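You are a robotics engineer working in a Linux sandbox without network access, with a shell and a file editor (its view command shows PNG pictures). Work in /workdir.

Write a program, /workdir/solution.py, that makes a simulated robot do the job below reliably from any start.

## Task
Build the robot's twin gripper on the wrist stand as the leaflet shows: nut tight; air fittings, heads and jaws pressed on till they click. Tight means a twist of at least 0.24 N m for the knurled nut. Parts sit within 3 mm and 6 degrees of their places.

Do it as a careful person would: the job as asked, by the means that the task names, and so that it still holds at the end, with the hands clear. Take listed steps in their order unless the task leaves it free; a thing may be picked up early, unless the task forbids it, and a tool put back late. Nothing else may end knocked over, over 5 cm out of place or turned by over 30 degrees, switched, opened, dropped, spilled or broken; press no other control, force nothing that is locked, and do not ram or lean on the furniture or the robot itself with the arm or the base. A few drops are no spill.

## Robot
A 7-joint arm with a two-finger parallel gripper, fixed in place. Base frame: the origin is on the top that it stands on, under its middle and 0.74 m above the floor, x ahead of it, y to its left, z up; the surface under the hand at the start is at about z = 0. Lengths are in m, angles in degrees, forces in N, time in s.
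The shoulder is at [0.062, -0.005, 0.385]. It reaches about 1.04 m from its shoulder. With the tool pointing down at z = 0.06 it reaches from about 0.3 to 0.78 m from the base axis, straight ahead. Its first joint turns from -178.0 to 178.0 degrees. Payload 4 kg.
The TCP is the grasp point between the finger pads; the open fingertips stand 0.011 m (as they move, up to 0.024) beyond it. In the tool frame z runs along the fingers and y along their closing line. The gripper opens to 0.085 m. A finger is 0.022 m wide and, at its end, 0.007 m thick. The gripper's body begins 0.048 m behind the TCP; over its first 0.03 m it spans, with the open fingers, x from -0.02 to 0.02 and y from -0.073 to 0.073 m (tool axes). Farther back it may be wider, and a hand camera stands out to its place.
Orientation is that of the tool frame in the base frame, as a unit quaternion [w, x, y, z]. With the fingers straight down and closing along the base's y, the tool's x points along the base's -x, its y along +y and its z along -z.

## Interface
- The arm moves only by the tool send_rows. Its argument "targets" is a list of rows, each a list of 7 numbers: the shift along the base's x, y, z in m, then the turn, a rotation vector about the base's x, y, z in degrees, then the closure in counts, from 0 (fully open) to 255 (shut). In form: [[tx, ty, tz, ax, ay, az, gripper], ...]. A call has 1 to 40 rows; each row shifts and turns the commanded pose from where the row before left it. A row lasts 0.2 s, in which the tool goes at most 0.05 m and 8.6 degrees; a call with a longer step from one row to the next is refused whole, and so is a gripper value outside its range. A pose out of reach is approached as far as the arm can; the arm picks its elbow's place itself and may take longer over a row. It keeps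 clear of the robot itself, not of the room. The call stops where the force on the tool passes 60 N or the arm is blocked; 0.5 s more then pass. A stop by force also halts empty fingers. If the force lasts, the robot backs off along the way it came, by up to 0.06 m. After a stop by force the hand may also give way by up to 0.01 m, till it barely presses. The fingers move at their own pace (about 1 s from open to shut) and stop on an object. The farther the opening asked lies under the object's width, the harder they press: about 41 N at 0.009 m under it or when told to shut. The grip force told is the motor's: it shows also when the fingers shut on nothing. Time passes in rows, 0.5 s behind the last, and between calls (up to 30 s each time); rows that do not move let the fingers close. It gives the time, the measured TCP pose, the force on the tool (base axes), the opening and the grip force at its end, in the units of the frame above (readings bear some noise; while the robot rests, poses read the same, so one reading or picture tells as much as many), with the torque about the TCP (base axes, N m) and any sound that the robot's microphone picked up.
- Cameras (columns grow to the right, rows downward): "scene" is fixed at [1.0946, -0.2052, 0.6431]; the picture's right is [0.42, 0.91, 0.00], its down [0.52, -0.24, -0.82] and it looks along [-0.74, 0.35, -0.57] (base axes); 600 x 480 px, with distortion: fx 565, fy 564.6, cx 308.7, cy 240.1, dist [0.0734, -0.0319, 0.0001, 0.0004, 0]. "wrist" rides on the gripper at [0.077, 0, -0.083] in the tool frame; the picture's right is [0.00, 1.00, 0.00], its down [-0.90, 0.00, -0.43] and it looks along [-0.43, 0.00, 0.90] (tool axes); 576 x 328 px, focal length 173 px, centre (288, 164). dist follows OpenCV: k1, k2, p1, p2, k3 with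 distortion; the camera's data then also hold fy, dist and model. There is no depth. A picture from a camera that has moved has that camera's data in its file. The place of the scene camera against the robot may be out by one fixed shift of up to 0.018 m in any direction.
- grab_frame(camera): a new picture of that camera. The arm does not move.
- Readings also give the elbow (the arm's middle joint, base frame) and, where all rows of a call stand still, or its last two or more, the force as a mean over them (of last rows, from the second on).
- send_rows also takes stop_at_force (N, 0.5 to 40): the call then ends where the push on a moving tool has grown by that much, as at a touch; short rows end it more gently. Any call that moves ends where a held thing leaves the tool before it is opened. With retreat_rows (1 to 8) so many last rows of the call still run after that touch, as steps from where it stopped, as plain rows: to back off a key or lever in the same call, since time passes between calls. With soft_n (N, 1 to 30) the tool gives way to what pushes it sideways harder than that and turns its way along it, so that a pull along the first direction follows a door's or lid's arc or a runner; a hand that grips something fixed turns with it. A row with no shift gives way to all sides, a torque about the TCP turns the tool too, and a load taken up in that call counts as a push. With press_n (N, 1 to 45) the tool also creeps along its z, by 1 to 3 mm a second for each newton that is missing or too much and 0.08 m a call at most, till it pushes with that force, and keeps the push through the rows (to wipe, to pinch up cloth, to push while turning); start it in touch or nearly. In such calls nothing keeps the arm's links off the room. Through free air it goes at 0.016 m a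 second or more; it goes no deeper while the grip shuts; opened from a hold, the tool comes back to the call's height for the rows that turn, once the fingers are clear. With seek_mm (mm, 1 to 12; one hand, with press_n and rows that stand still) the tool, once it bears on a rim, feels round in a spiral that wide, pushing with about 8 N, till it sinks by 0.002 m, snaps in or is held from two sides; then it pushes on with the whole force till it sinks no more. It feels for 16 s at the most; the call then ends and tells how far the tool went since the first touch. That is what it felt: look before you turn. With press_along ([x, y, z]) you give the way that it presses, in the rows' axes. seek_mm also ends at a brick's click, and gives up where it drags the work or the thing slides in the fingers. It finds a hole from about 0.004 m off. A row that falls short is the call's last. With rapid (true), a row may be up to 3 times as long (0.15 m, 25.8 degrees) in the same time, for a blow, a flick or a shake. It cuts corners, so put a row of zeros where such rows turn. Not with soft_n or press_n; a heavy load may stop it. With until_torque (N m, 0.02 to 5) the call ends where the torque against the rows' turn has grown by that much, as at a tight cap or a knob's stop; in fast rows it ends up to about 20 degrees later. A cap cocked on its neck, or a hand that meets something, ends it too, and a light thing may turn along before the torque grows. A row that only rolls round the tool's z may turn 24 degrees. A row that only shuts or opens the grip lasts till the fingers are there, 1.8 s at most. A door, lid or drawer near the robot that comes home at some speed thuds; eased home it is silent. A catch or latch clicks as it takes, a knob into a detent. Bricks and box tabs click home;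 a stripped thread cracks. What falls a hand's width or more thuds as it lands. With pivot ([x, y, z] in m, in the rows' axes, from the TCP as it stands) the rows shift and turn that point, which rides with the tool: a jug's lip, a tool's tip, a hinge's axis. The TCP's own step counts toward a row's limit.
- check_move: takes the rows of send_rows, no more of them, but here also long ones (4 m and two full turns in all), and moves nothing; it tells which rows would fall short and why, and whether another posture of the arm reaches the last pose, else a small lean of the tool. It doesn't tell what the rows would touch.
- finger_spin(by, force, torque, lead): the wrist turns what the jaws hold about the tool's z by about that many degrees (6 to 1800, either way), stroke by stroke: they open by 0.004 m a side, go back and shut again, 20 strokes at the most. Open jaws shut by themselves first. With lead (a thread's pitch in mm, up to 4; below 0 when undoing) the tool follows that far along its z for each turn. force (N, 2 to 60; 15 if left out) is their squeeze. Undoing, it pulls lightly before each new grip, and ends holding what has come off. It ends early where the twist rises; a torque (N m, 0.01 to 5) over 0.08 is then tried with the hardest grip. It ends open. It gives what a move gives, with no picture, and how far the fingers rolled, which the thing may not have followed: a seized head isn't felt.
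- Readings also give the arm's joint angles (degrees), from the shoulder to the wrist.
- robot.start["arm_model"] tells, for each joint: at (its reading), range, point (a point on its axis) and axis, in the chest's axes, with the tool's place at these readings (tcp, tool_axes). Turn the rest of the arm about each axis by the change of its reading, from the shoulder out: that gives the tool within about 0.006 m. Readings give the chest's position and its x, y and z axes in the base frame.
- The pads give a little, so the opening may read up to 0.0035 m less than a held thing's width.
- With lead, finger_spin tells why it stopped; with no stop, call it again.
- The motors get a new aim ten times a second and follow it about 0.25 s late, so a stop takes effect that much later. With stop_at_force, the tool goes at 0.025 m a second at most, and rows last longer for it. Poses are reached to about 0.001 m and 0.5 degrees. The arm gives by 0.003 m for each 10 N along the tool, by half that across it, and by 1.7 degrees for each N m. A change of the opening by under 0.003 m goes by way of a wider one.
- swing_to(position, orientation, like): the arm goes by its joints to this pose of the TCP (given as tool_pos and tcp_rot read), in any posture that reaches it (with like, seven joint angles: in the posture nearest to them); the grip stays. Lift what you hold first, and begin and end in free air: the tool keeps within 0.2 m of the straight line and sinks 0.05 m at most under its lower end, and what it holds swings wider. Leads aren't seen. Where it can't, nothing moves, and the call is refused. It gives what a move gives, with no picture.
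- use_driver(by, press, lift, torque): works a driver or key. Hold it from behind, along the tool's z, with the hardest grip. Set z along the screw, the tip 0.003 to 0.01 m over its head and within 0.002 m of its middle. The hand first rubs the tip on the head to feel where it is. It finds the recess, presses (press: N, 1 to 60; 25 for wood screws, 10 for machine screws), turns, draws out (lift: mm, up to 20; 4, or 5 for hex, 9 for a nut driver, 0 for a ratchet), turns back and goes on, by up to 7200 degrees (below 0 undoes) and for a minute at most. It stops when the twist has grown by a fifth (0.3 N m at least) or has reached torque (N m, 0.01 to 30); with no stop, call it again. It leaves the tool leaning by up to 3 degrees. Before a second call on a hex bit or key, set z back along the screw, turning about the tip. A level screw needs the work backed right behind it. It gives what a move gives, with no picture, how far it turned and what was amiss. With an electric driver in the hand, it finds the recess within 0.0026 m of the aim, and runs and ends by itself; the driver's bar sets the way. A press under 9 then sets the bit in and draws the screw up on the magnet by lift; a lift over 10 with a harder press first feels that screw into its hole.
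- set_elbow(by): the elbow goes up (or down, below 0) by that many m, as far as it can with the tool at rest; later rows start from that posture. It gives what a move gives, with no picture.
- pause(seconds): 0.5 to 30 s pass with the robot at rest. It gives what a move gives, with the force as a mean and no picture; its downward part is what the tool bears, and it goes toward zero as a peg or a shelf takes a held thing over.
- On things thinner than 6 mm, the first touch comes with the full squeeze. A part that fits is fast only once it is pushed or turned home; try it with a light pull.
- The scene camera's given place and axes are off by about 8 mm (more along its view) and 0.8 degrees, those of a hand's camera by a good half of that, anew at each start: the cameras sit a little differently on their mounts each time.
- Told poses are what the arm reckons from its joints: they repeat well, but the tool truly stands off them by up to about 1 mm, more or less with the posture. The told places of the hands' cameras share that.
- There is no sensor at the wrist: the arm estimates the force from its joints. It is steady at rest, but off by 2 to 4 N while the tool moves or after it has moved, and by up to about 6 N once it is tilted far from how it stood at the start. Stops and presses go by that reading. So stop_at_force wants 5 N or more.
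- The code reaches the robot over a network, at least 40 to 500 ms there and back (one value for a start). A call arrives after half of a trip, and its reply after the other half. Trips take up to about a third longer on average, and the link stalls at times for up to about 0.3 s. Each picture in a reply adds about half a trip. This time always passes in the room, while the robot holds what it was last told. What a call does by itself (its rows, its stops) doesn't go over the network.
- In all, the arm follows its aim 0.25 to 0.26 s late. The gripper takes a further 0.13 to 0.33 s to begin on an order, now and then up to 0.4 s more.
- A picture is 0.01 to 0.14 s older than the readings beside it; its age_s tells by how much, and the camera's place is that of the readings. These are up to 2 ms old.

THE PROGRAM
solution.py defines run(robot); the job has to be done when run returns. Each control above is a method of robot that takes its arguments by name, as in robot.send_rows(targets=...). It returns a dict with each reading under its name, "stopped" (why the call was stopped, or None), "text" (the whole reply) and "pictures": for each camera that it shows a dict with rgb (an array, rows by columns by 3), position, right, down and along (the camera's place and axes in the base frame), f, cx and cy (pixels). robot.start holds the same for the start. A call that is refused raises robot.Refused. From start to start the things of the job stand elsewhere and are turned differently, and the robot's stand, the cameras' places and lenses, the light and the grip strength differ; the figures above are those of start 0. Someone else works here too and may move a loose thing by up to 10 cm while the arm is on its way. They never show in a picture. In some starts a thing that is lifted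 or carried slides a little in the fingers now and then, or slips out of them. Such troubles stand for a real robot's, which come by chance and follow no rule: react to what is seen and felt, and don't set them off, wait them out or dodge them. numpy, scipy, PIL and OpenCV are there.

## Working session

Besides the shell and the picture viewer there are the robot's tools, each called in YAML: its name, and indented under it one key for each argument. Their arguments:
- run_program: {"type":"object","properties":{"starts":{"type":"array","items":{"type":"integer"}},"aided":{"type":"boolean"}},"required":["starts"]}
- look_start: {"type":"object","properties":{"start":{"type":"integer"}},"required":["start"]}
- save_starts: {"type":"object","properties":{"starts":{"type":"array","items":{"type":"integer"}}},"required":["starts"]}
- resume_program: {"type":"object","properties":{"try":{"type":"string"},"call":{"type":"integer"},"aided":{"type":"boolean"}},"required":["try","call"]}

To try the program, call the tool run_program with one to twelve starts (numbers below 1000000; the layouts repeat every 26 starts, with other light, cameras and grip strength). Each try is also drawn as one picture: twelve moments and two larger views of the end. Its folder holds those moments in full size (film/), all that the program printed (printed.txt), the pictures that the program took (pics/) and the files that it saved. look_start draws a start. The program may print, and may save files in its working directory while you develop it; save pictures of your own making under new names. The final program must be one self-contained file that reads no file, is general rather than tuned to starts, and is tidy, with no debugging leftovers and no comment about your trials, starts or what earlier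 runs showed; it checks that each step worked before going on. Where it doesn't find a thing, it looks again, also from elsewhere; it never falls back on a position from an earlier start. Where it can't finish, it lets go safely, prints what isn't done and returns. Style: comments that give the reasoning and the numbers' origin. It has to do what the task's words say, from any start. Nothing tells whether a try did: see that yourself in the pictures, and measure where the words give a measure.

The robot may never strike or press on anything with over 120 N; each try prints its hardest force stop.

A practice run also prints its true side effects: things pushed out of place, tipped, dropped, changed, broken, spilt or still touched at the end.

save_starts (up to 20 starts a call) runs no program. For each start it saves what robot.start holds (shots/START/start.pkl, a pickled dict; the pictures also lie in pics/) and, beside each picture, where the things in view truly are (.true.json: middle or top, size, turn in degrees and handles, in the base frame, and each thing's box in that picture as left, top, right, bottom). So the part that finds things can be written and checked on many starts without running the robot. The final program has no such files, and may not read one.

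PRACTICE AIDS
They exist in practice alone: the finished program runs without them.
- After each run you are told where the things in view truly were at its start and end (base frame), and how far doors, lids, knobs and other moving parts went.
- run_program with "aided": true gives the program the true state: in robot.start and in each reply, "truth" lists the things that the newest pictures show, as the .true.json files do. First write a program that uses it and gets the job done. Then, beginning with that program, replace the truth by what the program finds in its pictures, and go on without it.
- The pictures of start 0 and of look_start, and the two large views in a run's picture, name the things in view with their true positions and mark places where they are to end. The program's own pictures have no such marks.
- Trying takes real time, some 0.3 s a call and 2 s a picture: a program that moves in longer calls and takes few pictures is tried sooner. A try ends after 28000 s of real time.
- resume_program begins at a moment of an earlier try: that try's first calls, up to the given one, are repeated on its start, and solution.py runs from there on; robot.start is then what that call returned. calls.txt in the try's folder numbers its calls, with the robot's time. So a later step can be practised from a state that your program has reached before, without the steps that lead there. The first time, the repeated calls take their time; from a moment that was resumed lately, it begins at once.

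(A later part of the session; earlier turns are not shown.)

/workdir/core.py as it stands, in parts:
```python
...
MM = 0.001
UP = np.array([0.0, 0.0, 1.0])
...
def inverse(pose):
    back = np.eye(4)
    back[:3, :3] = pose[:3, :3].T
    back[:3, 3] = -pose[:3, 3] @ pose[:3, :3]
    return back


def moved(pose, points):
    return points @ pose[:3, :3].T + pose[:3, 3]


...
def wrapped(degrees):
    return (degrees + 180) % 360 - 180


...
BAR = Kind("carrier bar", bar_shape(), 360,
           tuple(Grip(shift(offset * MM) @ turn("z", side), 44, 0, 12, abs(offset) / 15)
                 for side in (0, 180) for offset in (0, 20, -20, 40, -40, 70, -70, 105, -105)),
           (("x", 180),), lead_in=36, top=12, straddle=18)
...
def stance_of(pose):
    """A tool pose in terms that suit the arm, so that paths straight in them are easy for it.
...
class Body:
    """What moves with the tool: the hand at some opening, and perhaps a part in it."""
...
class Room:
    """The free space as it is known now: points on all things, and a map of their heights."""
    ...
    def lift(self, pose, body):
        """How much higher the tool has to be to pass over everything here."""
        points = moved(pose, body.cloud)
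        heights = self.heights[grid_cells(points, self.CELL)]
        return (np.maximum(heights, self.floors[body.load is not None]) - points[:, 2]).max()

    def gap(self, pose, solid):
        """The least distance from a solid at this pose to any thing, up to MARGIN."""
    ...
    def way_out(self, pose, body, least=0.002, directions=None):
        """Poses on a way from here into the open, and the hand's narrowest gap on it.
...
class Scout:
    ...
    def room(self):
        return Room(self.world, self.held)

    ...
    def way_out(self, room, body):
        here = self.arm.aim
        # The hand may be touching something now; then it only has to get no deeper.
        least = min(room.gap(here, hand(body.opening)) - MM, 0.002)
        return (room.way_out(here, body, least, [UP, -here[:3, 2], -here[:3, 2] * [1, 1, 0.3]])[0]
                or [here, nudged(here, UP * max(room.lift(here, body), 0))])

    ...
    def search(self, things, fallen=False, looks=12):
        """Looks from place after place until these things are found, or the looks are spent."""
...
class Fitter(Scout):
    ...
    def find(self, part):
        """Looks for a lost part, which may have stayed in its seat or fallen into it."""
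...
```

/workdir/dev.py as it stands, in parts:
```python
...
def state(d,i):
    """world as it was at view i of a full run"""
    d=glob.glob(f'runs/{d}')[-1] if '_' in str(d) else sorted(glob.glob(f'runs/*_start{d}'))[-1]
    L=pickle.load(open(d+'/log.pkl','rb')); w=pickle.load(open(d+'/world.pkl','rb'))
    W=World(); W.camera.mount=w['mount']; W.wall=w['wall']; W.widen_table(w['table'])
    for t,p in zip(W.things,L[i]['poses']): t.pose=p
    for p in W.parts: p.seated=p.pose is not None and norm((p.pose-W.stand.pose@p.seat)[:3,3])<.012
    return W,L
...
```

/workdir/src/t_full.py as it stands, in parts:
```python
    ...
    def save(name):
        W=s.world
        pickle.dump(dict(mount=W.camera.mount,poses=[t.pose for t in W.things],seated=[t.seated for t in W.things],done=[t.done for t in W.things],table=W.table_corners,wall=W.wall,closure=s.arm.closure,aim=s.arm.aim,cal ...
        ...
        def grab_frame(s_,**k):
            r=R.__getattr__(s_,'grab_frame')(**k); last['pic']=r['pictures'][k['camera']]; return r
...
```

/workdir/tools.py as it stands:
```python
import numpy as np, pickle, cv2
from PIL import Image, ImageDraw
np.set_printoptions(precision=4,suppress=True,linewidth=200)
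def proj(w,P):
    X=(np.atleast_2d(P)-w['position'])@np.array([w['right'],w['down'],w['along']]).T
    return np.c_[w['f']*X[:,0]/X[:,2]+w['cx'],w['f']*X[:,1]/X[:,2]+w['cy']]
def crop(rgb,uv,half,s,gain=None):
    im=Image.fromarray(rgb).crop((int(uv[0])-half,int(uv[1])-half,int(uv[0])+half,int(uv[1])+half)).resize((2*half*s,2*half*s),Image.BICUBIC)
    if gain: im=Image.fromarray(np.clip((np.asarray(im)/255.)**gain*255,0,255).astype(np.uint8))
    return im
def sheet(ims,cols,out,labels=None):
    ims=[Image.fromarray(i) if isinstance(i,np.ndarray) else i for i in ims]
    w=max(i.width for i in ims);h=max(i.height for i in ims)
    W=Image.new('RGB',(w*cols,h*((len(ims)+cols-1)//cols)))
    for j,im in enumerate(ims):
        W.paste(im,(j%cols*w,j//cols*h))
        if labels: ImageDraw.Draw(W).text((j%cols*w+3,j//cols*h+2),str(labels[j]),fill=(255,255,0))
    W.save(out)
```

View /workdir/runs/034_start213/film.png

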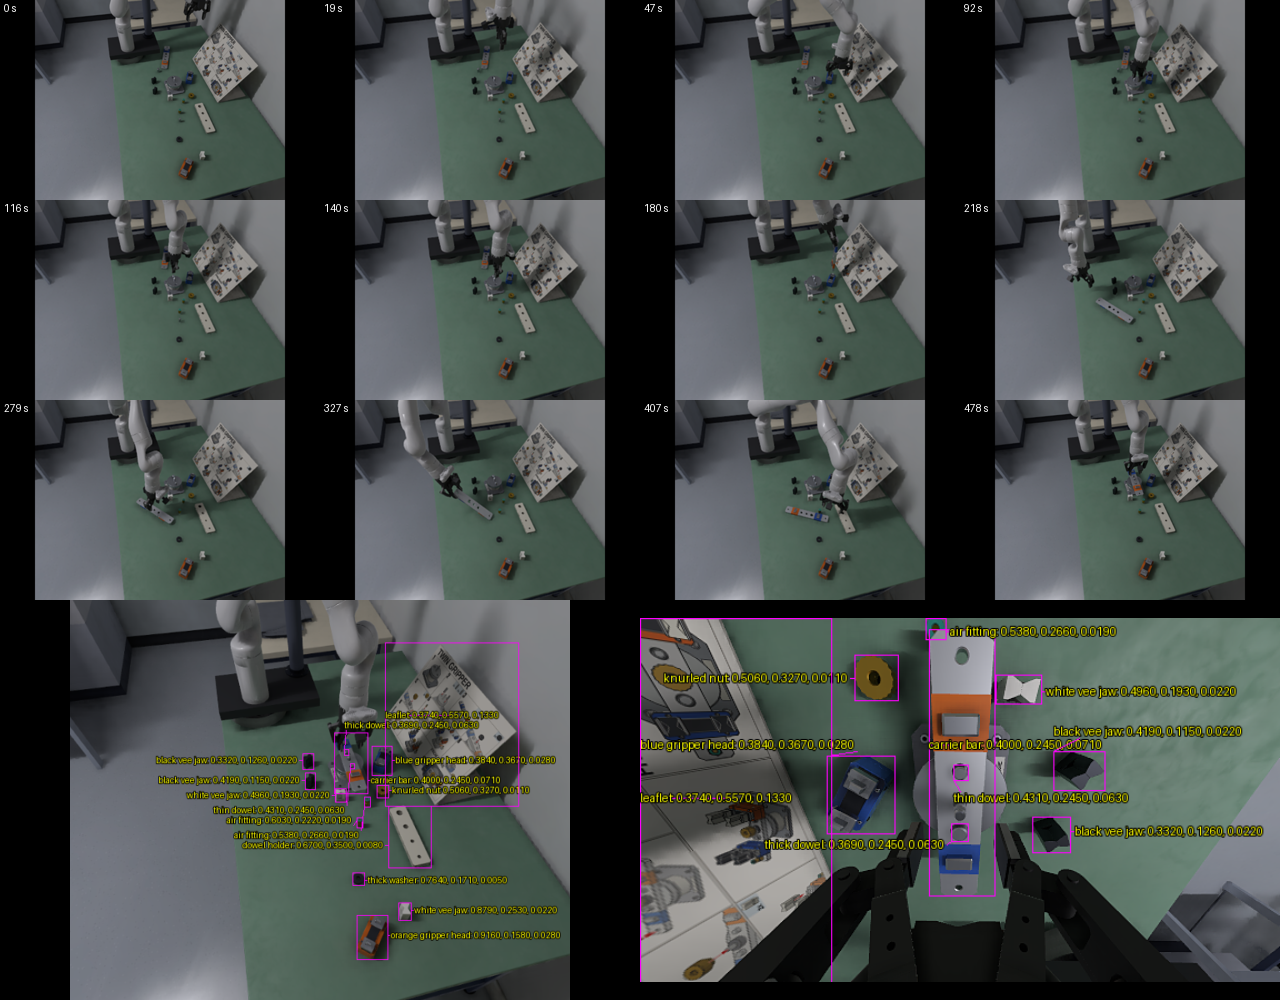

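```bash
cd /workdir && export OMP_NUM_THREADS=1 && cat > t30.py <<'E'
from dev import *
import sys
np.set_printoptions(precision=1,suppress=True,linewidth=200)
W,L=state('034_start213',32)
bar=[p for p in W.parts if p.kind is BAR][0]
l=L[32]; print(l['q'], l['held'], l['in_hand'] is None)
pose=l['pose']; in_hand=inverse(pose)@bar.pose
body=Body(l['width'],BAR.shape,in_hand); room=Room(W,bar)
goal=L[33]['pose']; print(L[33]['q'])
print(stance_of(pose)*[1,1000,1000,1,1,1],stance_of(goal)*[1,1000,1000,1,1,1])
wo=room.way_out(pose,body,0.002,[UP])[0]; wi=room.way_out(goal,body,MM,[UP])[0]
print(len(wo),len(wi))
route=room.route(stance_of(wo[-1]),stance_of(wi[-1]),body)
poses=wo+route
stances = np.array([stance_of(p)[3:] for p in [pose] + poses])
turned = np.cumsum(np.abs(wrapped(np.diff(stances, axis=0))) @ [2, 0, 1])
legs = np.minimum(turned / (turned[-1] + 1e-6), 0.999) * np.ceil(turned[-1] / 60) // 1
for p,leg in zip(poses,legs):
    b=p@in_hand; ends=moved(b,np.array([[-.127,0,0],[.127,0,0]]))
    print(int(leg),stance_of(p)*[1,1000,1000,1,1,1],'ends',(ends*1000).round().tolist(),'gap',round(room.gap(b,BAR.shape)*1000), 'lift',round(room.lift(p,body)*1000))
E
python t30.py
```

```text
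[-41.1, 73.3, -10.3, 131.7, 53.3, -51.2, 34.7] 6 False
[43.9, 71.9, 59.2, 57.7, 172.0, -101.6, -116.5]
[-32.  271.3  27.1  47.3 -15.7  71.7] [ 22.8 648.5 252.2 -33.6  44.   37.3]
4 2
0 [-32.  271.3  27.1  47.3 -15.7  71.7] ends [[658.0, 162.0, 21.0], [463.0, -0.0, 21.0]] gap 20 lift 30
0 [-32.  271.3  39.1  47.3 -15.7  71.7] ends [[658.0, 162.0, 33.0], [463.0, -0.0, 33.0]] gap 20 lift 18
0 [-32.  271.3  51.1  47.3 -15.7  71.7] ends [[658.0, 162.0, 45.0], [463.0, -0.0, 45.0]] gap 20 lift 6
0 [-32.  271.3  63.1  47.3 -15.7  71.7] ends [[658.0, 162.0, 57.0], [463.0, -0.0, 57.0]] gap 20 lift -6
0 [-32.  271.3  63.1  47.3 -15.7  71.7] ends [[658.0, 162.0, 57.0], [463.0, -0.0, 57.0]] gap 20 lift -6
0 [-31.5 277.2  65.   46.5 -15.1  71.4] ends [[658.0, 163.0, 55.0], [464.0, -1.0, 59.0]] gap 20 lift -5
0 [-30.9 283.   66.9  45.8 -14.5  71. ] ends [[659.0, 164.0, 53.0], [466.0, -1.0, 61.0]] gap 20 lift -4
0 [-30.4 288.9  68.7  45.  -14.   70.7] ends [[659.0, 165.0, 51.0], [467.0, -2.0, 63.0]] gap 20 lift -3
0 [-29.9 294.8  70.6  44.3 -13.4  70.4] ends [[659.0, 166.0, 49.0], [469.0, -2.0, 65.0]] gap 20 lift -2
0 [-29.4 300.6  73.1  43.5 -12.9  70.1] ends [[659.0, 166.0, 48.0], [470.0, -3.0, 68.0]] gap 20 lift -1
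0 [-28.9 306.5  76.1  42.7 -12.3  69.8] ends [[659.0, 167.0, 47.0], [472.0, -3.0, 71.0]] gap 20 lift -1
0 [-28.4 312.3  79.   42.  -11.7  69.4] ends [[659.0, 168.0, 46.0], [473.0, -3.0, 74.0]] gap 20 lift -1
0 [-27.9 318.1  82.   41.2 -11.2  69.1] ends [[658.0, 169.0, 46.0], [475.0, -4.0, 77.0]] gap 20 lift -1
0 [-27.4 323.9  84.9  40.5 -10.6  68.8] ends [[658.0, 169.0, 45.0], [476.0, -4.0, 81.0]] gap 20 lift -1
0 [-26.9 329.7  88.7  39.7 -10.1  68.5] ends [[658.0, 170.0, 45.0], [478.0, -5.0, 85.0]] gap 20 lift -2
0 [-26.3 335.4  92.5  39.   -9.5  68.1] ends [[657.0, 171.0, 45.0], [479.0, -5.0, 89.0]] gap 20 lift -2
0 [-25.8 341.2  96.3  38.2  -9.   67.8] ends [[657.0, 171.0, 45.0], [481.0, -5.0, 93.0]] gap 20 lift -2
0 [-25.3 346.9 100.1  37.5  -8.4  67.5] ends [[656.0, 172.0, 45.0], [482.0, -6.0, 97.0]] gap 20 lift -2
0 [-24.8 352.6 103.8  36.7  -7.8  67.2] ends [[655.0, 172.0, 45.0], [483.0, -6.0, 101.0]] gap 20 lift -2
0 [-24.3 358.3 107.6  35.9  -7.3  66.9] ends [[655.0, 173.0, 45.0], [485.0, -7.0, 105.0]] gap 20 lift -2
0 [-23.8 363.9 111.4  35.2  -6.7  66.5] ends [[654.0, 173.0, 45.0], [486.0, -7.0, 109.0]] gap 20 lift -2
0 [-23.3 369.5 115.1  34.4  -6.2  66.2] ends [[653.0, 173.0, 45.0], [487.0, -7.0, 113.0]] gap 20 lift -2
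0 [-22.8 375.1 118.8  33.7  -5.6  65.9] ends [[652.0, 173.0, 45.0], [489.0, -8.0, 116.0]] gap 20 lift -2
0 [-22.3 380.6 122.5  32.9  -5.1  65.6] ends [[651.0, 174.0, 45.0], [490.0, -8.0, 120.0]] gap 20 lift -2
0 [-21.7 386.1 126.1  32.2  -4.5  65.3] ends [[650.0, 174.0, 45.0], [491.0, -8.0, 124.0]] gap 20 lift -2
0 [-21.2 391.6 129.8  31.4  -3.9  64.9] ends [[648.0, 174.0, 45.0], [493.0, -9.0, 128.0]] gap 20 lift -2
0 [-20.7 397.  133.4  30.6  -3.4  64.6] ends [[647.0, 174.0, 45.0], [494.0, -9.0, 132.0]] gap 20 lift -2
0 [-20.2 402.4 137.   29.9  -2.8  64.3] ends [[646.0, 174.0, 45.0], [495.0, -9.0, 136.0]] gap 20 lift -2
0 [-19.7 407.7 140.6  29.1  -2.3  64. ] ends [[644.0, 174.0, 45.0], [496.0, -9.0, 140.0]] gap 20 lift -2
0 [-19.2 413.  144.1  28.4  -1.7  63.6] ends [[643.0, 174.0, 45.0], [497.0, -10.0, 143.0]] gap 20 lift -2
0 [-18.7 418.3 147.6  27.6  -1.1  63.3] ends [[641.0, 173.0, 45.0], [498.0, -10.0, 147.0]] gap 20 lift -2
1 [-18.2 423.5 151.1  26.9  -0.6  63. ] ends [[640.0, 173.0, 45.0], [500.0, -10.0, 151.0]] gap 20 lift -2
1 [-17.6 428.6 154.6  26.1  -0.   62.7] ends [[638.0, 173.0, 44.0], [501.0, -10.0, 155.0]] gap 20 lift -2
1 [-17.1 433.7 158.   25.4   0.5  62.4] ends [[636.0, 173.0, 44.0], [502.0, -10.0, 158.0]] gap 20 lift -2
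1 [-16.6 438.7 161.4  24.6   1.1  62. ] ends [[634.0, 172.0, 44.0], [503.0, -11.0, 162.0]] gap 20 lift -2
1 [-16.1 443.7 164.8  23.8   1.6  61.7] ends [[632.0, 172.0, 44.0], [504.0, -11.0, 165.0]] gap 20 lift -1
1 [-15.6 448.7 168.1  23.1   2.2  61.4] ends [[630.0, 171.0, 44.0], [505.0, -11.0, 169.0]] gap 20 lift -1
1 [-15.1 453.6 171.4  22.3   2.8  61.1] ends [[628.0, 170.0, 44.0], [506.0, -11.0, 172.0]] gap 20 lift -1
1 [-14.6 458.4 174.6  21.6   3.3  60.8] ends [[626.0, 170.0, 44.0], [507.0, -11.0, 176.0]] gap 20 lift -1
1 [-14.1 463.2 177.8  20.8   3.9  60.4] ends [[624.0, 169.0, 44.0], [507.0, -11.0, 179.0]] gap 20 lift -1
1 [-13.6 467.9 181.   20.1   4.4  60.1] ends [[622.0, 168.0, 44.0], [508.0, -11.0, 183.0]] gap 20 lift -1
1 [-13.  472.5 184.1  19.3   5.   59.8] ends [[620.0, 167.0, 44.0], [509.0, -12.0, 186.0]] gap 20 lift -1
1 [-12.5 477.1 187.2  18.5   5.5  59.5] ends [[618.0, 166.0, 43.0], [510.0, -12.0, 190.0]] gap 20 lift -1
1 [-12.  481.6 190.3  17.8   6.1  59.2] ends [[615.0, 165.0, 43.0], [511.0, -12.0, 193.0]] gap 20 lift -1
1 [-11.5 486.1 193.3  17.    6.7  58.8] ends [[613.0, 164.0, 43.0], [511.0, -12.0, 196.0]] gap 20 lift -1
1 [-11.  490.5 196.2  16.3   7.2  58.5] ends [[611.0, 163.0, 43.0], [512.0, -12.0, 199.0]] gap 20 lift -1
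1 [-10.5 494.8 199.2  15.5   7.8  58.2] ends [[608.0, 161.0, 43.0], [513.0, -12.0, 202.0]] gap 20 lift -1
1 [-10.  499.1 202.   14.8   8.3  57.9] ends [[606.0, 160.0, 43.0], [513.0, -12.0, 205.0]] gap 20 lift -1
1 [ -9.5 503.3 204.9  14.    8.9  57.5] ends [[603.0, 158.0, 42.0], [514.0, -12.0, 209.0]] gap 20 lift -1
1 [ -8.9 507.5 207.6  13.3   9.4  57.2] ends [[601.0, 157.0, 42.0], [515.0, -12.0, 212.0]] gap 20 lift -1
1 [ -8.4 511.5 210.3  12.5  10.   56.9] ends [[598.0, 155.0, 42.0], [515.0, -12.0, 214.0]] gap 20 lift -1
1 [ -7.9 515.5 213.   11.7  10.6  56.6] ends [[595.0, 154.0, 42.0], [516.0, -12.0, 217.0]] gap 20 lift -1
1 [ -7.4 519.5 215.6  11.   11.1  56.3] ends [[593.0, 152.0, 42.0], [516.0, -12.0, 220.0]] gap 20 lift -1
1 [ -6.9 523.3 218.2  10.2  11.7  55.9] ends [[590.0, 150.0, 42.0], [517.0, -12.0, 223.0]] gap 20 lift -1
1 [ -6.4 527.1 220.7   9.5  12.2  55.6] ends [[588.0, 148.0, 41.0], [517.0, -12.0, 226.0]] gap 20 lift -1
1 [ -5.9 530.9 223.2   8.7  12.8  55.3] ends [[585.0, 146.0, 41.0], [518.0, -12.0, 228.0]] gap 20 lift -1
1 [ -5.4 534.5 225.6   8.   13.4  55. ] ends [[582.0, 144.0, 41.0], [518.0, -11.0, 231.0]] gap 20 lift -1
1 [ -4.9 538.1 227.9   7.2  13.9  54.7] ends [[579.0, 142.0, 41.0], [519.0, -11.0, 234.0]] gap 20 lift 0
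2 [ -4.3 541.7 230.2   6.5  14.5  54.3] ends [[577.0, 140.0, 40.0], [519.0, -11.0, 236.0]] gap 20 lift 0
2 [ -3.8 545.1 232.5   5.7  15.   54. ] ends [[574.0, 138.0, 40.0], [519.0, -11.0, 239.0]] gap 20 lift 0
2 [ -3.3 548.5 234.6   4.9  15.6  53.7] ends [[571.0, 136.0, 40.0], [520.0, -11.0, 241.0]] gap 20 lift 0
2 [ -2.8 551.8 236.8   4.2  16.1  53.4] ends [[569.0, 133.0, 40.0], [520.0, -11.0, 243.0]] gap 20 lift 0
2 [ -2.3 555.1 238.8   3.4  16.7  53. ] ends [[566.0, 131.0, 40.0], [520.0, -11.0, 246.0]] gap 20 lift 0
2 [ -1.8 558.2 240.8   2.7  17.3  52.7] ends [[563.0, 128.0, 39.0], [521.0, -10.0, 248.0]] gap 20 lift 0
2 [ -1.3 561.4 242.8   1.9  17.8  52.4] ends [[560.0, 126.0, 39.0], [521.0, -10.0, 250.0]] gap 20 lift 0
2 [ -0.8 564.4 244.6   1.2  18.4  52.1] ends [[558.0, 123.0, 39.0], [521.0, -10.0, 252.0]] gap 20 lift 0
2 [ -0.2 567.4 246.5   0.4  18.9  51.8] ends [[555.0, 120.0, 39.0], [521.0, -10.0, 254.0]] gap 20 lift 0
2 [  0.3 570.3 248.4  -0.4  19.5  51.4] ends [[552.0, 117.0, 38.0], [522.0, -10.0, 256.0]] gap 20 lift 0
2 [  0.8 573.1 250.2  -1.1  20.   51.1] ends [[550.0, 115.0, 38.0], [522.0, -9.0, 258.0]] gap 20 lift 0
2 [  1.3 575.9 251.9  -1.9  20.6  50.8] ends [[547.0, 112.0, 38.0], [522.0, -9.0, 260.0]] gap 20 lift 0
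2 [  1.8 578.6 253.6  -2.6  21.2  50.5] ends [[545.0, 109.0, 38.0], [522.0, -9.0, 262.0]] gap 20 lift 0
2 [  2.3 581.3 255.2  -3.4  21.7  50.2] ends [[542.0, 106.0, 38.0], [522.0, -8.0, 264.0]] gap 20 lift 0
2 [  2.8 583.9 256.8  -4.1  22.3  49.8] ends [[539.0, 103.0, 38.0], [522.0, -8.0, 266.0]] gap 20 lift 0
2 [  3.3 586.4 258.3  -4.9  22.8  49.5] ends [[537.0, 100.0, 37.0], [522.0, -8.0, 267.0]] gap 20 lift 0
2 [  3.8 588.9 259.7  -5.6  23.4  49.2] ends [[535.0, 96.0, 37.0], [523.0, -7.0, 269.0]] gap 20 lift -1
2 [  4.4 591.3 261.   -6.4  24.   48.9] ends [[532.0, 93.0, 37.0], [523.0, -7.0, 270.0]] gap 20 lift -1
2 [  4.9 593.6 262.3  -7.2  24.5  48.6] ends [[530.0, 90.0, 37.0], [523.0, -7.0, 272.0]] gap 20 lift -1
2 [  5.4 595.9 263.5  -7.9  25.1  48.2] ends [[527.0, 87.0, 37.0], [523.0, -6.0, 273.0]] gap 20 lift -1
2 [  5.9 598.1 264.7  -8.7  25.6  47.9] ends [[525.0, 83.0, 37.0], [523.0, -6.0, 275.0]] gap 20 lift -1
2 [  6.4 600.3 265.8  -9.4  26.2  47.6] ends [[523.0, 80.0, 36.0], [523.0, -5.0, 276.0]] gap 20 lift -1
2 [  6.9 602.4 266.8 -10.2  26.7  47.3] ends [[521.0, 76.0, 36.0], [523.0, -5.0, 277.0]] gap 20 lift -1
2 [  7.4 604.5 267.7 -10.9  27.3  46.9] ends [[519.0, 73.0, 36.0], [523.0, -4.0, 278.0]] gap 20 lift -1
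2 [  7.9 606.5 268.6 -11.7  27.9  46.6] ends [[517.0, 69.0, 36.0], [523.0, -4.0, 279.0]] gap 20 lift -1
2 [  8.4 608.4 269.4 -12.5  28.4  46.3] ends [[515.0, 66.0, 36.0], [523.0, -3.0, 280.0]] gap 20 lift -1
2 [  9.  610.3 270.1 -13.2  29.   46. ] ends [[513.0, 62.0, 36.0], [523.0, -3.0, 281.0]] gap 20 lift -1
3 [  9.5 612.2 270.7 -14.   29.5  45.7] ends [[511.0, 59.0, 35.0], [523.0, -2.0, 282.0]] gap 20 lift -1
3 [ 10.  614.  271.3 -14.7  30.1  45.3] ends [[509.0, 55.0, 35.0], [523.0, -2.0, 282.0]] gap 20 lift -1
3 [ 10.5 615.7 271.8 -15.5  30.6  45. ] ends [[508.0, 52.0, 35.0], [524.0, -1.0, 283.0]] gap 20 lift -1
3 [ 11.  617.4 272.2 -16.2  31.2  44.7] ends [[506.0, 48.0, 35.0], [524.0, -0.0, 284.0]] gap 20 lift -2
3 [ 11.5 619.1 272.6 -17.   31.8  44.4] ends [[505.0, 44.0, 35.0], [524.0, 1.0, 284.0]] gap 20 lift -2
3 [ 12.  620.7 272.9 -17.7  32.3  44.1] ends [[503.0, 41.0, 34.0], [524.0, 1.0, 284.0]] gap 20 lift -2
3 [ 12.5 622.3 273.1 -18.5  32.9  43.7] ends [[502.0, 37.0, 34.0], [524.0, 2.0, 285.0]] gap 20 lift -2
3 [ 13.1 623.9 273.2 -19.3  33.4  43.4] ends [[501.0, 33.0, 34.0], [524.0, 3.0, 285.0]] gap 20 lift -2
3 [ 13.6 625.4 273.3 -20.   34.   43.1] ends [[499.0, 30.0, 34.0], [524.0, 4.0, 285.0]] gap 20 lift -2
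3 [ 14.1 626.9 273.4 -20.8  34.6  42.8] ends [[498.0, 26.0, 34.0], [524.0, 5.0, 286.0]] gap 20 lift -2
3 [ 14.6 628.3 273.5 -21.5  35.1  42.4] ends [[497.0, 22.0, 34.0], [525.0, 6.0, 286.0]] gap 20 lift -2
3 [ 15.1 629.7 273.5 -22.3  35.7  42.1] ends [[497.0, 19.0, 34.0], [525.0, 7.0, 286.0]] gap 20 lift -2
3 [ 15.6 631.1 273.4 -23.   36.2  41.8] ends [[496.0, 15.0, 34.0], [525.0, 8.0, 286.0]] gap 20 lift -2
3 [ 16.1 632.5 273.2 -23.8  36.8  41.5] ends [[495.0, 12.0, 34.0], [525.0, 9.0, 286.0]] gap 20 lift -2
3 [ 16.6 633.8 273.  -24.6  37.3  41.2] ends [[495.0, 8.0, 33.0], [525.0, 10.0, 286.0]] gap 20 lift -2
3 [ 17.1 635.1 272.6 -25.3  37.9  40.8] ends [[494.0, 5.0, 33.0], [526.0, 11.0, 285.0]] gap 20 lift -2
3 [ 17.7 636.4 272.2 -26.1  38.5  40.5] ends [[494.0, 1.0, 33.0], [526.0, 12.0, 285.0]] gap 20 lift -2
3 [ 18.2 637.7 271.8 -26.8  39.   40.2] ends [[494.0, -2.0, 33.0], [526.0, 14.0, 285.0]] gap 20 lift -2
3 [ 18.7 638.9 271.2 -27.6  39.6  39.9] ends [[494.0, -6.0, 33.0], [526.0, 15.0, 284.0]] gap 20 lift -3
3 [ 19.2 640.2 270.6 -28.3  40.1  39.6] ends [[494.0, -9.0, 33.0], [527.0, 16.0, 284.0]] gap 20 lift -3
3 [ 19.7 641.4 269.9 -29.1  40.7  39.2] ends [[494.0, -12.0, 33.0], [527.0, 18.0, 283.0]] gap 20 lift -3
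3 [ 20.2 642.6 269.1 -29.8  41.2  38.9] ends [[494.0, -15.0, 33.0], [528.0, 19.0, 282.0]] gap 20 lift -3
3 [ 20.7 643.8 268.2 -30.6  41.8  38.6] ends [[494.0, -18.0, 33.0], [528.0, 21.0, 281.0]] gap 20 lift -3
3 [ 21.2 645.  267.4 -31.4  42.4  38.3] ends [[495.0, -21.0, 33.0], [528.0, 22.0, 281.0]] gap 20 lift -3
3 [ 21.8 646.2 266.6 -32.1  42.9  38. ] ends [[495.0, -24.0, 33.0], [529.0, 24.0, 280.0]] gap 20 lift -3
3 [ 22.3 647.3 265.6 -32.9  43.5  37.6] ends [[496.0, -27.0, 33.0], [529.0, 26.0, 279.0]] gap 20 lift -3
3 [ 22.8 648.5 264.6 -33.6  44.   37.3] ends [[497.0, -30.0, 33.0], [530.0, 28.0, 278.0]] gap 20 lift -3
3 [ 22.8 648.5 264.2 -33.6  44.   37.3] ends [[497.0, -30.0, 33.0], [530.0, 28.0, 278.0]] gap 20 lift -3
```

```bash
cd /workdir && cat > solution.py <<'E'
import numpy as np
from PIL import Image
def run(robot):
    s=robot.start
    print(s['text'][:900])
    r=robot.grab_frame(camera='scene')
    Image.fromarray(r['pictures']['scene']['rgb']).save('sc.png')
    print([t for t in r.get('truth',[]) if 'bar' in t['name']])
E
```

```text
(no output)
```

resume_program:
  try: "034_start213"
  call: 167
  aided: true

```text
start 213: the program ran to its end; ended at 329 s after 1 calls; force stops 0; side effects: grip bar is still touched; picture: runs/035_start213/film.png
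truly, at the start (base frame, m): thick dowel middle [0.236, 0.177, 0.016], turned -80.0 degrees; thin dowel middle [0.658, 0.207, 0.016], turned -85.0 degrees; carrier bar middle [0.102, 0.264, 0.011], turned -19.0 degrees; thick washer middle [0.764, 0.171, 0.005], turned -72.0 degrees; knurled nut middle [0.506, 0.327, 0.011], turned -71.0 degrees; air fitting middle [0.603, 0.222, 0.019], turned 138.0 degrees; air fitting middle [0.538, 0.266, 0.019], turned 91.0 degrees; blue gripper head middle [0.359, 0.365, 0.028], turned -115.0 degrees; black vee jaw middle [0.419, 0.115, 0.022], turned 140.0 degrees; black vee jaw middle [0.332, 0.126, 0.022], turned 114.0 degrees; orange gripper head middle [0.916, 0.158, 0.028], turned -132.0 degrees; white vee jaw middle [0.496, 0.193, 0.022], turned -97.0 degrees; white vee jaw middle [0.879, 0.253, 0.022], turned -15.0 degrees; leaflet middle [0.374, 0.557, 0.133], turned 2.0 degrees
truly, at the end (base frame, m): thick dowel middle [0.369, 0.245, 0.063], turned -80.0 degrees; thin dowel middle [0.431, 0.245, 0.063], turned -63.0 degrees; carrier bar middle [0.502, 0.027, 0.141], turned 104.0 degrees; thick washer middle [0.764, 0.171, 0.005], turned -72.0 degrees; knurled nut middle [0.506, 0.327, 0.011], turned -71.0 degrees; air fitting middle [0.603, 0.222, 0.019], turned 138.0 degrees; air fitting middle [0.538, 0.266, 0.019], turned 91.0 degrees; blue gripper head middle [0.384, 0.367, 0.028], turned -125.0 degrees; black vee jaw middle [0.419, 0.115, 0.022], turned 140.0 degrees; black vee jaw middle [0.332, 0.126, 0.022], turned 114.0 degrees; orange gripper head middle [0.916, 0.158, 0.028], turned -132.0 degrees; white vee jaw middle [0.496, 0.193, 0.022], turned -97.0 degrees; white vee jaw middle [0.879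, 0.253, 0.022], turned -15.0 degrees
t: 328.7
tool_pos: [0.5074, 0.0007, 0.258]
tcp_rot: [-0.175, 0.897, 0.371, 0.167]
wrist_force: [0.8, 2.9, -6.7]
wrist_torque: [-0.23, 0.01, -0.08]
width: 0.0439
finger_force: 24.6
joint angles: [-16.2, 28.0, 3.8, 107.6, 140.4, -51.1, -88.2]
elbow: [0.2488, -0.06, 0.7558]
joints allow a turn about the tool's z of: [100.0, -290.0]
chest position: [-0.0002, 0.0001, 0.3848]
chest axes: [[1.0, 0.0, -0.0001], [0.0, 1.0, 0.0], [0.0001, 0.0, 1.0]]
[{'name': 'carrier bar', 'centre': [0.502, 0.027, 0.141], 'size': [0.254, 0.044, 0.021], 'yaw': 105.0, 'tilt': 97, 'foot_top_z': [0.011, 0.27]}]
```

resume_program:
  try: "034_start213"
  call: 168
  aided: true

```text
start 213: the program ran to its end; ended at 332 s after 1 calls; force stops 0; side effects: grip bar is still touched; picture: runs/036_start213/film.png
truly, at the start (base frame, m): thick dowel middle [0.236, 0.177, 0.016], turned -80.0 degrees; thin dowel middle [0.658, 0.207, 0.016], turned -85.0 degrees; carrier bar middle [0.102, 0.264, 0.011], turned -19.0 degrees; thick washer middle [0.764, 0.171, 0.005], turned -72.0 degrees; knurled nut middle [0.506, 0.327, 0.011], turned -71.0 degrees; air fitting middle [0.603, 0.222, 0.019], turned 138.0 degrees; air fitting middle [0.538, 0.266, 0.019], turned 91.0 degrees; blue gripper head middle [0.359, 0.365, 0.028], turned -115.0 degrees; black vee jaw middle [0.419, 0.115, 0.022], turned 140.0 degrees; black vee jaw middle [0.332, 0.126, 0.022], turned 114.0 degrees; orange gripper head middle [0.916, 0.158, 0.028], turned -132.0 degrees; white vee jaw middle [0.496, 0.193, 0.022], turned -97.0 degrees; white vee jaw middle [0.879, 0.253, 0.022], turned -15.0 degrees; leaflet middle [0.374, 0.557, 0.133], turned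 2.0 degrees
truly, at the end (base frame, m): thick dowel middle [0.369, 0.245, 0.063], turned -80.0 degrees; thin dowel middle [0.431, 0.245, 0.063], turned -63.0 degrees; carrier bar middle [0.509, 0.015, 0.125], turned 106.0 degrees; thick washer middle [0.764, 0.171, 0.005], turned -72.0 degrees; knurled nut middle [0.506, 0.327, 0.011], turned -71.0 degrees; air fitting middle [0.603, 0.222, 0.019], turned 138.0 degrees; air fitting middle [0.538, 0.266, 0.019], turned 91.0 degrees; blue gripper head middle [0.384, 0.367, 0.028], turned -125.0 degrees; black vee jaw middle [0.419, 0.115, 0.022], turned 140.0 degrees; black vee jaw middle [0.332, 0.126, 0.022], turned 114.0 degrees; orange gripper head middle [0.916, 0.158, 0.028], turned -132.0 degrees; white vee jaw middle [0.496, 0.193, 0.022], turned -97.0 degrees; white vee jaw middle [0.879, 0.253, 0.022], turned -15.0 degrees; dowel holder middle [0.67, 0.35, 0.008], turned 0.0 degrees
t: 331.7
tool_pos: [0.5071, 0.0008, 0.1533]
tcp_rot: [-0.186, 0.896, 0.369, 0.164]
wrist_force: [-2.7, 1.7, 11.9]
wrist_torque: [0.37, 0.42, 0.22]
width: 0.0469
finger_force: 23.7
joint angles: [-21.2, 41.1, -2.6, 111.1, 132.8, -38.2, -75.6]
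elbow: [0.3158, -0.105, 0.7018]
joints allow a turn about the tool's z of: [120.0, -280.0]
chest position: [-0.0003, 0.0001, 0.3848]
chest axes: [[1.0, 0.0, 0.0002], [0.0, 1.0, 0.0], [-0.0002, 0.0, 1.0]]
[{'name': 'carrier bar', 'centre': [0.509, 0.015, 0.125], 'size': [0.254, 0.044, 0.021], 'yaw': 106.0, 'tilt': 100, 'foot_top_z': [-0.003, 0.252]}]
```

```bash
cd /workdir && python - <<'E'
import glob,re,collections
rows=[]
for f in sorted(glob.glob('runs/*/log.txt')):
    L=open(f).read().split('\n')
    for i,l in enumerate(L):
        m=re.search(r'confirm.*carrier bar.*seat (\w+) w44 off(-?\d+)',l)
        if m and i+1<len(L) and 'closed' in L[i+1]:
            g=re.search(r'grip ([\d.]+)',L[i+1]); held=next((x for x in L[i+2:i+6] if ' held v' in x or 'hung' in x or 'PRINT' in x),'')
            rows.append((f[5:17],m.group(1),abs(int(m.group(2))),g and float(g.group(1)),held[held.find(']')+2:][:120]))
print(collections.Counter(r[2] for r in rows))
for r in rows:
    if r[2] and not r[0].startswith('034'): print(r)
print(sorted(round(r[3]) for r in rows if r[3]))
E
```

```text
Counter({0: 104, 105: 12, 20: 4, 40: 3})
('020_start150', 'False', 20, None, 'held v19 [ 0.2 -0.3 -2.9] 0.86 slid [ 0.2 -0.3 -2.9] 0.52 0.86 err before (array([ 0.1, -1. ,  1.6]), -0.1)')
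('021_start159', 'False', 105, None, 'held v18 [0.1 0.3 0.6] 0.37 SLID [-0.2  0.2  6.7] 0.77 err (array([ 0.2, -0.2,  0.1]), 0.1)')
('021_start161', 'True', 40, None, 'held v19 [-0.  -0.3  0. ] 0.31  [-0.  -0.4  0.1] 0.31 err (array([-1.2, -0.1, 10.9]), 0.1)')
('024_start176', 'False', 20, None, 'held v24 [ 0.4 -0.1  0.1] 0.87  [ 0.7 -0.2  0.2] 0.86 err (array([ 0.2,  0.2, -0.3]), -0.2)')
('027_start185', 'False', 105, None, 'held v24 [0.1 0.1 0.6] 0.27 SLID [-0.5  0.1  6.7] 0.78 err (array([ 0.6, -0.6, -0.7]), 0.1)')
('030_start187', 'True', 40, 26.8, 'held v48 [-0.4  0.  -0.1] 0.32  [12.6  0.   6.5] 0.42 err (array([-1.7, -0.9, 11. ]), -0.1)')
('030_start194', 'True', 20, 23.0, 'held v38 [-0.1  0.   0.2] 0.75  [-0.1  0.   0.3] 0.75 err (array([-0. , -0.1, -0.5]), 0.0)')
('031_start202', 'False', 20, 37.8, 'held v31 [-0.   0.   0.1] 0.87  [-0.1  0.   0.2] 0.88 err (array([ 1.5,  0.3, -0.2]), -0.3)')
('031_start206', 'True', 40, 32.7, 'held v58 [0.  0.  0.3] 0.47  [-0.1  0.   1.4] 0.52 err (array([ 0.7, -0.2,  7.8]), 0.2)')
('032_start206', 'False', 105, 32.3, "hung v8 lean 75.33776577045458 believed [-37.2 375.2 144.7] tilt 74.95004495079269 [{'name': 'carrier bar', 'centre': [-")
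[20, 21, 21, 21, 21, 22, 22, 22, 22, 22, 22, 22, 23, 23, 24, 25, 25, 25, 25, 25, 26, 27, 29, 29, 29, 30, 30, 30, 30, 30, 30, 30, 30, 30, 30, 30, 30, 30, 30, 31, 31, 31, 32, 33, 33, 33, 34, 36, 36, 37, 37, 37, 37, 38, 38, 39, 39, 39, 39, 39, 40, 40, 40, 42, 42, 42, 42, 42, 43, 44, 44, 44, 45, 45]
```

```bash
cd /workdir && for r in 027_start185 030_start187 021_start161; do echo == $r; sed -n '/STEP carrier/,/STEP thick w/p' runs/$r/log.txt | cut -c1-200 | sed 's/the force on the tool changed.*//' | tail -22; done
```

```text
== 027_start185
[90 200s] confirm v22 carrier bar [  14.9 -165.3    0.1] moved [ 0.2 -0.3  0. ] err (array([ 0.1, -0.6, -0.4]), -0.4) cost 16.9 lean 20 spin 41 seat False w44 off105 pitch 0
[93 207s] closed 44.0 None F [-0.5 -0.5  2.1]
[94 207s] grasped v23 [-0.   0.7  0.2] 0.82 err (array([-0.7, -0. , -0.8]), -0.4)
[97 214s] held v24 [0.1 0.1 0.6] 0.27 SLID [-0.5  0.1  6.7] 0.78 err (array([ 0.6, -0.6, -0.7]), 0.1)
[99 220s]   * send_rows {'stop_at_force': 8} stopped in row 11: 
[99 220s] push [ 0.6 -0.4  0.2] aim [0.  0.  0.2] F [-0.4 -0.7  0. ]  44.0
[105 227s] confirm v25 carrier bar [ 300.  -420.     0.1] moved [ 1.5 -0.6  0. ] err (array([ 0.5, -0.6, -0.4]), 0.1) cost 1.1 lean 0 spin 60 seat True w44 off0 pitch 0
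[108 234s] closed 44.0 None F [0.2 0.  0.2]
[109 234s] grasped v26 [ 0.1  0.7 -0.1] 0.79 err (array([-0.1, -0.5, -0.6]), 0.0)
[110 237s] FORCED DROP carrier bar [ 385.8 -262.1   86.2]
[111 238s] PRINT Trying again: the carrier bar slipped out of the fingers.
[130 269s] recovered v30 carrier bar 0 (array([ 373.3, -298.1,   40.2]), 'up', [0.26, 0.02, 0.97], 'flat', np.False_, 'err', (array([ 0.6, -0.3, -0.8]), -0.2)) cpu 107
[138 313s] confirm v31 carrier bar [ 373.3 -298.1   40.2] moved [ 0.  -0.1 -0.1] err (array([ 0.6, -0.4, -0.8]), -0.3) cost 2.2 lean 10 spin 52 seat True w44 off0 pitch 0
[141 320s] closed 44.0 None F [0.  1.1 1.9]
[142 320s] grasped v32 [-0.5 -0.2 -0.3] 0.72 err (array([ 0.8, -0.4, -0.4]), -0.4)
[145 325s] held v33 [-0.2 -0.   0.1] 0.7  [ 0.6  0.3 -0.4] 0.71 err (array([-0.5,  0.4,  0. ]), 0.0)
[145 325s] seat v33 [-0.3  0.4 -0.2 -0.2] 0.83 held err (array([-0.5,  0.4,  0. ]), 0.0)
[146 328s] push [-0.5  0.1 39.8] aim [ 0.  0. 40.] F [ 0.1  0.  -1.7]  44.0
[147 333s]   * send_rows {'stop_at_force': 10} stopped in row 25: 
[147 333s] push [-0.5 -0.2  0.3] aim [0.  0.  0.2] F [ 0.8  1.7 -0.9]  44.0
[150 336s] height v34 [-0.9 -0.1 -0.6] 0.9 err (array([ 1.3, -0.3, -0.5]), -0.1)
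[150 336s] STEP thick washer cpu 110
== 030_start187
[261 466s] STEP carrier bar cpu 84
[267 488s] confirm v46 carrier bar [101.8 263.8   0.1] moved [-0.4 -0.   0. ] err (array([-0.6, -0.2, -0.4]), -0.4) cost 10.9 lean 35 spin -57 seat True w44 off40 pitch 0
[270 495s] closed 44.1 None F [0.2 0.8 0.5] grip 26.8
[271 495s] grasped v47 [0. 0. 0.] 0.71 err (array([-0.9, -0.1, -0.4]), -0.6)
[275 502s] held v48 [-0.4  0.  -0.1] 0.32  [12.6  0.   6.5] 0.42 err (array([-1.7, -0.9, 11. ]), -0.1)
[275 502s] seat v48 [-0.3 -0.2 -0.2 -0. ] 0.7 held err (array([-1.7, -0.9, 11. ]), -0.1)
[276 504s] push [-1.1  0.1 39. ] aim [ 0.  0. 40.] F [-1.   0.4 -1.7]  44.1
[277 510s]   * send_rows {'stop_at_force': 10} stopped in row 25: 
[277 510s] push [0.5 0.1 0.4] aim [0.  0.  0.4] F [ 1.2  0.3 -1.7]  44.1
[280 512s] height v49 [ 0.9 -0.3  0.5] 0.81 err (array([-1.5, -1.1, -0.5]), -0.1)
[280 512s] STEP thick washer cpu 97
== 021_start161
[65 139s] STEP carrier bar cpu 34
[71 163s] confirm v17 carrier bar [102.1 263.6   0.1] moved [ 0.4 -0.   0. ] err (array([ 0.6, -0.4, -0.4]), -0.4) cost 10.6 lean 35 spin -56 seat True w44 off40 pitch 0
[74 170s] closed 43.9 None F [ 0.9 -0.1 -0.2]
[75 170s] grasped v18 [-0.   1.   0.1] 0.72 err (array([-0.3, -0. , -0.5]), 0.7)
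[79 178s] held v19 [-0.  -0.3  0. ] 0.31  [-0.  -0.4  0.1] 0.31 err (array([-1.2, -0.1, 10.9]), 0.1)
[79 178s] seat v19 [-0.3 -0.2 -0.1  0. ] 0.57 held err (array([-1.2, -0.1, 10.9]), 0.1)
[80 180s] push [-1.3  0.2 39.8] aim [ 0.  0. 40.] F [-0.6  0.  -2.5]  43.9
[81 186s]   * send_rows {'stop_at_force': 10} stopped in row 25: 
[81 186s] push [0.6 0.  1.1] aim [0.  0.  1.2] F [ 0.6 -1.9 -2.3]  43.9
[84 189s] height v20 [ 0.1 -0.   0.1] 0.73 err (array([-0.1,  0.1, -0.5]), 0.0)
[84 189s] STEP thick washer cpu 50
```

```bash
cd /workdir && cat src/67_slides.py; grep -n "def bar_shape" -A22 src/20_shapes.py
```

```text
# ------------------------------------------- parts that no proper grasp fits

def slide_lines(room, part):
    """For each way a part can slide, the best first: the direction, lengths, and their gains."""
    # It rides over small things, such as the screw heads on the stand's foot.
    shape, pose = part.kind.shape, nudged(part.pose, UP * 0.004)
    leeway, lines = min(room.gap(pose, shape), 0.003) - MM, []
    for heading in range(0, 360, 20):
        way = turn("z", heading)[:3, 0]
        lengths = np.array(list(itertools.takewhile(
            lambda length: room.gap(nudged(pose, way * length), shape) > leeway,
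            np.arange(0, 0.095, 0.01))))
        ends = part.middle + lengths[:, None] * way
        # Only in the middle of its reach can the hand lean every way that it may have to.
        reach = norm((ends - SHOULDER)[:, :2], axis=1)
        merits = np.minimum(room.openness(ends), 0.06) - np.abs(reach - np.clip(reach, 0.36, 0.6))
        # Even where it is no more in the open, it may come to lie better.
        lines.append((way, lengths, merits - merits[0] + lengths / 5))
    return sorted(lines, key=lambda line: -line[2].max())


def pinch_round(points, attitude, floor):
    """An opening and a tool pose, turned so, in which the pads get some hold on these points."""
    opening = np.ptp(points @ attitude[:3, 1]) + 0.007
    tips = shift(*(points.min(0) + points.max(0)) / 2) @ attitude @ shift(z=0.004)
    tips[2, 3] = max(tips[2, 3], floor + np.abs(attitude[2, :2]) @ (0.011, opening / 2 + 0.007))
    x, y, z = moved(inverse(tips), points).T
    # Unless they cover its widest stretch, they would squeeze it out.
    covered = y[(np.abs(x) < 0.011) & (z < 0) & (z > -0.028)]
    if opening > FULL_OPENING or not len(covered) or np.ptp(covered) < 0.8 * np.ptp(y):
        return None
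    return opening, tips @ shift(0, (y.min() + y.max()) / 2, -fingertip(opening))


def push_behind(points, attitude, floor, way):
    """An opening of 0 and a tool pose, turned so, with the fingertips 5 mm behind these points."""
    # Fingers that lean far over a part would only press it down.
    if way @ attitude[:3, 2] < -0.55 or floor > points[:, 2].max() - 0.005:
        return None
    tips = moved(attitude, hand(0).corners[hand(0).corners[:, 2] > 0.02])
    middle = np.append((points.min(0) + points.max(0))[:2] / 2, floor - tips[:, 2].min())
    behind = (points @ way).min() - (tips @ way).max() - 0.005
    return 0, shift(*middle + way * (behind - middle @ way)) @ attitude


def roomiest(with_it, without, part, place, way):
    """The few openings and poses from `place` that leave the hand the most room.

    They are tried at random, and then ever closer around the best. With a `way`, the
    hand also needs room 25 mm further along it.
    """
    points = moved(part.pose, part.kind.shape.skin)
    low, span = np.array([0, 0, 0, points[:, 2].min() + 0.003]), np.array([75, 360, 360, 0.015])
    random = np.random.default_rng(len(part.tries))

    def rated(choice):
        lean, side, spin, floor = np.maximum(choice, low)
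        found = place(points, turn("z", side) @ turn("y", lean) @ turn("z", spin) @ POINTING_DOWN,
                      floor)
        if (found is None or not without.reaches(found[1])
                or abs(stance_of(found[1])[5]) > SPIN_LIMIT
                or any(alike(tried, found[1], 0.01, 15) for tried in part.tries)):
            return -1, choice, None
        pose, solid = found[1], hand(found[0])
        gaps = [with_it.gap(pose, solid), solid.bottom(pose)]
        if way is not None:
            gaps.append(without.gap(nudged(pose, way * 0.025), solid))
        return min(gaps), choice, found

    trials = map(rated, low + random.random((3000 if way is None else 600, 4)) * span)
    for best in sorted(trials, key=first_item)[-6 if way is None else -2:]:
        for scale in np.linspace(1, 0.2, 150):
            change = random.normal(0, scale, 4) * (5, 8, 8, 0.003)
            best = max(best, rated(best[1] + change), key=first_item)
        if best[0] > 0.5 * MM:
            yield best[2]


def plan_slide(world, part):
    """How to drag or push a part into the open; None if there is no way.

    Returns the opening, the way in, and the tool's first and last pose.
    """
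    with_it, without = Room(world), Room(world, part)
    lines, options = slide_lines(without, part), []
    # Dragging comes first, as it takes the part toward where the hand has room.
    means = [(pinch_round, None, lines)] + [(partial(push_behind, way=line[0]), line[0], [line])
                                            for line in lines if line[2].max() > 0.01]
    for place, direction, its_lines in means:
        for opening, start in roomiest(with_it, without, part, place, direction):
            way_in = pose_cost(with_it, start, Body(opening), 0.3 * MM)[1]
            for way, lengths, gains in its_lines if way_in else ():
                for length, gain in zip(lengths, gains):
                    end = nudged(start, way * (length + 0.005))
                    if not without.reaches(end) or without.gap(end, hand(opening)) < 0:
                        break
                    if gain > 0.005:
                        options.append((gain, (opening, direction_of(way_in), start, end)))
        if options:
            return max(options, key=first_item)[1]
    return None


156:def bar_shape():
157-    pieces = [("steel", block(254, 44, 0, 12, cut=6))]
158-    for colour, x in (("blue", -69.6), ("orange", 69.6)):
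159-        # The paint covers the top and the sides, but not the underside.
160-        pieces += [(colour, block(42.4, 44.2, 0.3, 12.1, x)),
161-                   tenon(16, 28, 12, 21, 2, np.sign(x) * 69)]
162-    holes = ((4.15, -113), (8.2, -31), (5.45, 0), (6.2, 31), (4.15, 113))
163-    return Shape(pieces + [bore(radius, 12, x) for radius, x in holes], 3)
164-
165-
166-def washer_shape():
167-    return Shape([("black", lathe((14.6, 0), (14.6, 10))), bore(6, 0), bore(6, 10)], 2)
168-
169-
170-def nut_shape():
171-    return Shape([("brass", lathe((10, 0), (10, 9))), ("brass", lathe((17.5, 9), (17.5, 22))),
172-                  bore(5.4, 0), bore(5.4, 22)], 2)
173-
174-
175-def fitting_shape():
176-    """Stem, hexagon (taken as round, as its turn doesn't matter), barrel and cap."""
177-    return Shape([("brass", lathe((3, 0), (3, 11))), ("brass", lathe((8.2, 11), (8.2, 21.6))),
178-                  ("brass", lathe((7, 21.6), (7, 33))), ("teal", lathe((7.6, 33), (7.6, 37))),
```

```bash
cd /workdir && for r in 034_start211; do echo == $r; sed -n '/STEP carrier/,/STEP thick w/p' runs/$r/log.txt | cut -c1-200 | sed 's/the force on the tool changed.*//' | tail -22; done; grep -n "def hand" -A40 src/20_shapes.py | head -80; sed -n '/STEP carrier/,$p' runs/032_start206/log.txt | grep hung | cut -c1-330
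```

```text
== 034_start211
[72 162s] STEP carrier bar cpu 40
[81 193s] slid carrier bar 0 [0. 0. 0.]
[82 199s] flipbar the carrier bar was hemmed in
[102 233s] recovered v19 carrier bar 0 (array([  14.4, -165.4,    0. ]), 'up', [0.0, 0.0, 1.0], 'flat', np.True_, 'err', (array([-0.6, -0.4, -0.5]), -0.5)) cpu 64
[116 281s] slid carrier bar 0 [0. 0. 0.]
[117 287s] flipbar the carrier bar was hemmed in
[147 340s] recovered v23 carrier bar 0 (array([  14.1, -165.5,    0. ]), 'up', [0.0, 0.0, 1.0], 'flat', np.True_, 'err', (array([-0.9, -0.5, -0.5]), -0.4)) cpu 85
[154 375s] slid carrier bar 0 [0. 0. 0.]
[155 381s] flipbar the carrier bar was hemmed in
[177 419s] recovered v27 carrier bar 0 (array([  13.5, -242.7,    0. ]), 'up', [0.0, 0.0, 1.0], 'flat', np.True_, 'err', (array([-0.5,  0.3, -0.5]), -0.1)) cpu 102
[187 449s] confirm v28 carrier bar [  13.5 -242.7    0. ] moved [-0.1 -0.5  0. ] err (array([-0.6, -0.2, -0.5]), -0.1) cost 3.0 lean 10 spin 132 seat True w44 off0 pitch 0
[190 456s] closed 44.0 None F [1.  0.8 0.7] grip 21.4
[191 456s] grasped v29 [0. 0. 0.] 0.73 err (array([-0.3, -0.2, -1. ]), -0.1)
[195 465s] held v30 [-0.2  0.   0.3] 0.69  [-0.4  0.   0.5] 0.7 err (array([-1.8, -0.3, -0.6]), -0.1)
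[195 465s] seat v30 [-0.6  0.1 -0.2 -0.1] 0.7 held err (array([-1.8, -0.3, -0.6]), -0.1)
[196 468s] push [ 0.3  0.6 40.3] aim [ 0.  0. 40.] F [ 0.8  0.4 -2.6]  44.0
[197 474s]   * send_rows {'stop_at_force': 10} stopped in row 25: 
[197 474s] push [ 0.4 -0.2 -0.7] aim [ 0.   0.  -0.6] F [-0.2  1.3 -2.8]  44.0
[200 477s] height v31 [-0.3 -0.5 -0.8] 0.9 err (array([-0.2, -0.1, -0.5]), -0.1)
[200 477s] STEP thick washer cpu 104
236:def hand(opening, whole=True):
237-    """The hand in the tool frame, from the given sizes and from pictures of it.
238-
239-    Unless whole, only as much of it as the hand camera sees.
240-    """
241-    return _hand(int(round(opening / MM)), whole)
242-
243-
[152 321s] hung v8 lean 75.33776577045458 believed [-37.2 375.2 144.7] tilt 74.95004495079269 [{'name': 'carrier bar', 'centre': [-0.048, 0.379, 0.149], 'size': [0.254, 0.044, 0.021], 'yaw': -20.0, 'tilt': 68, 'foot_top_z': [0.027, 0.271]}]
```

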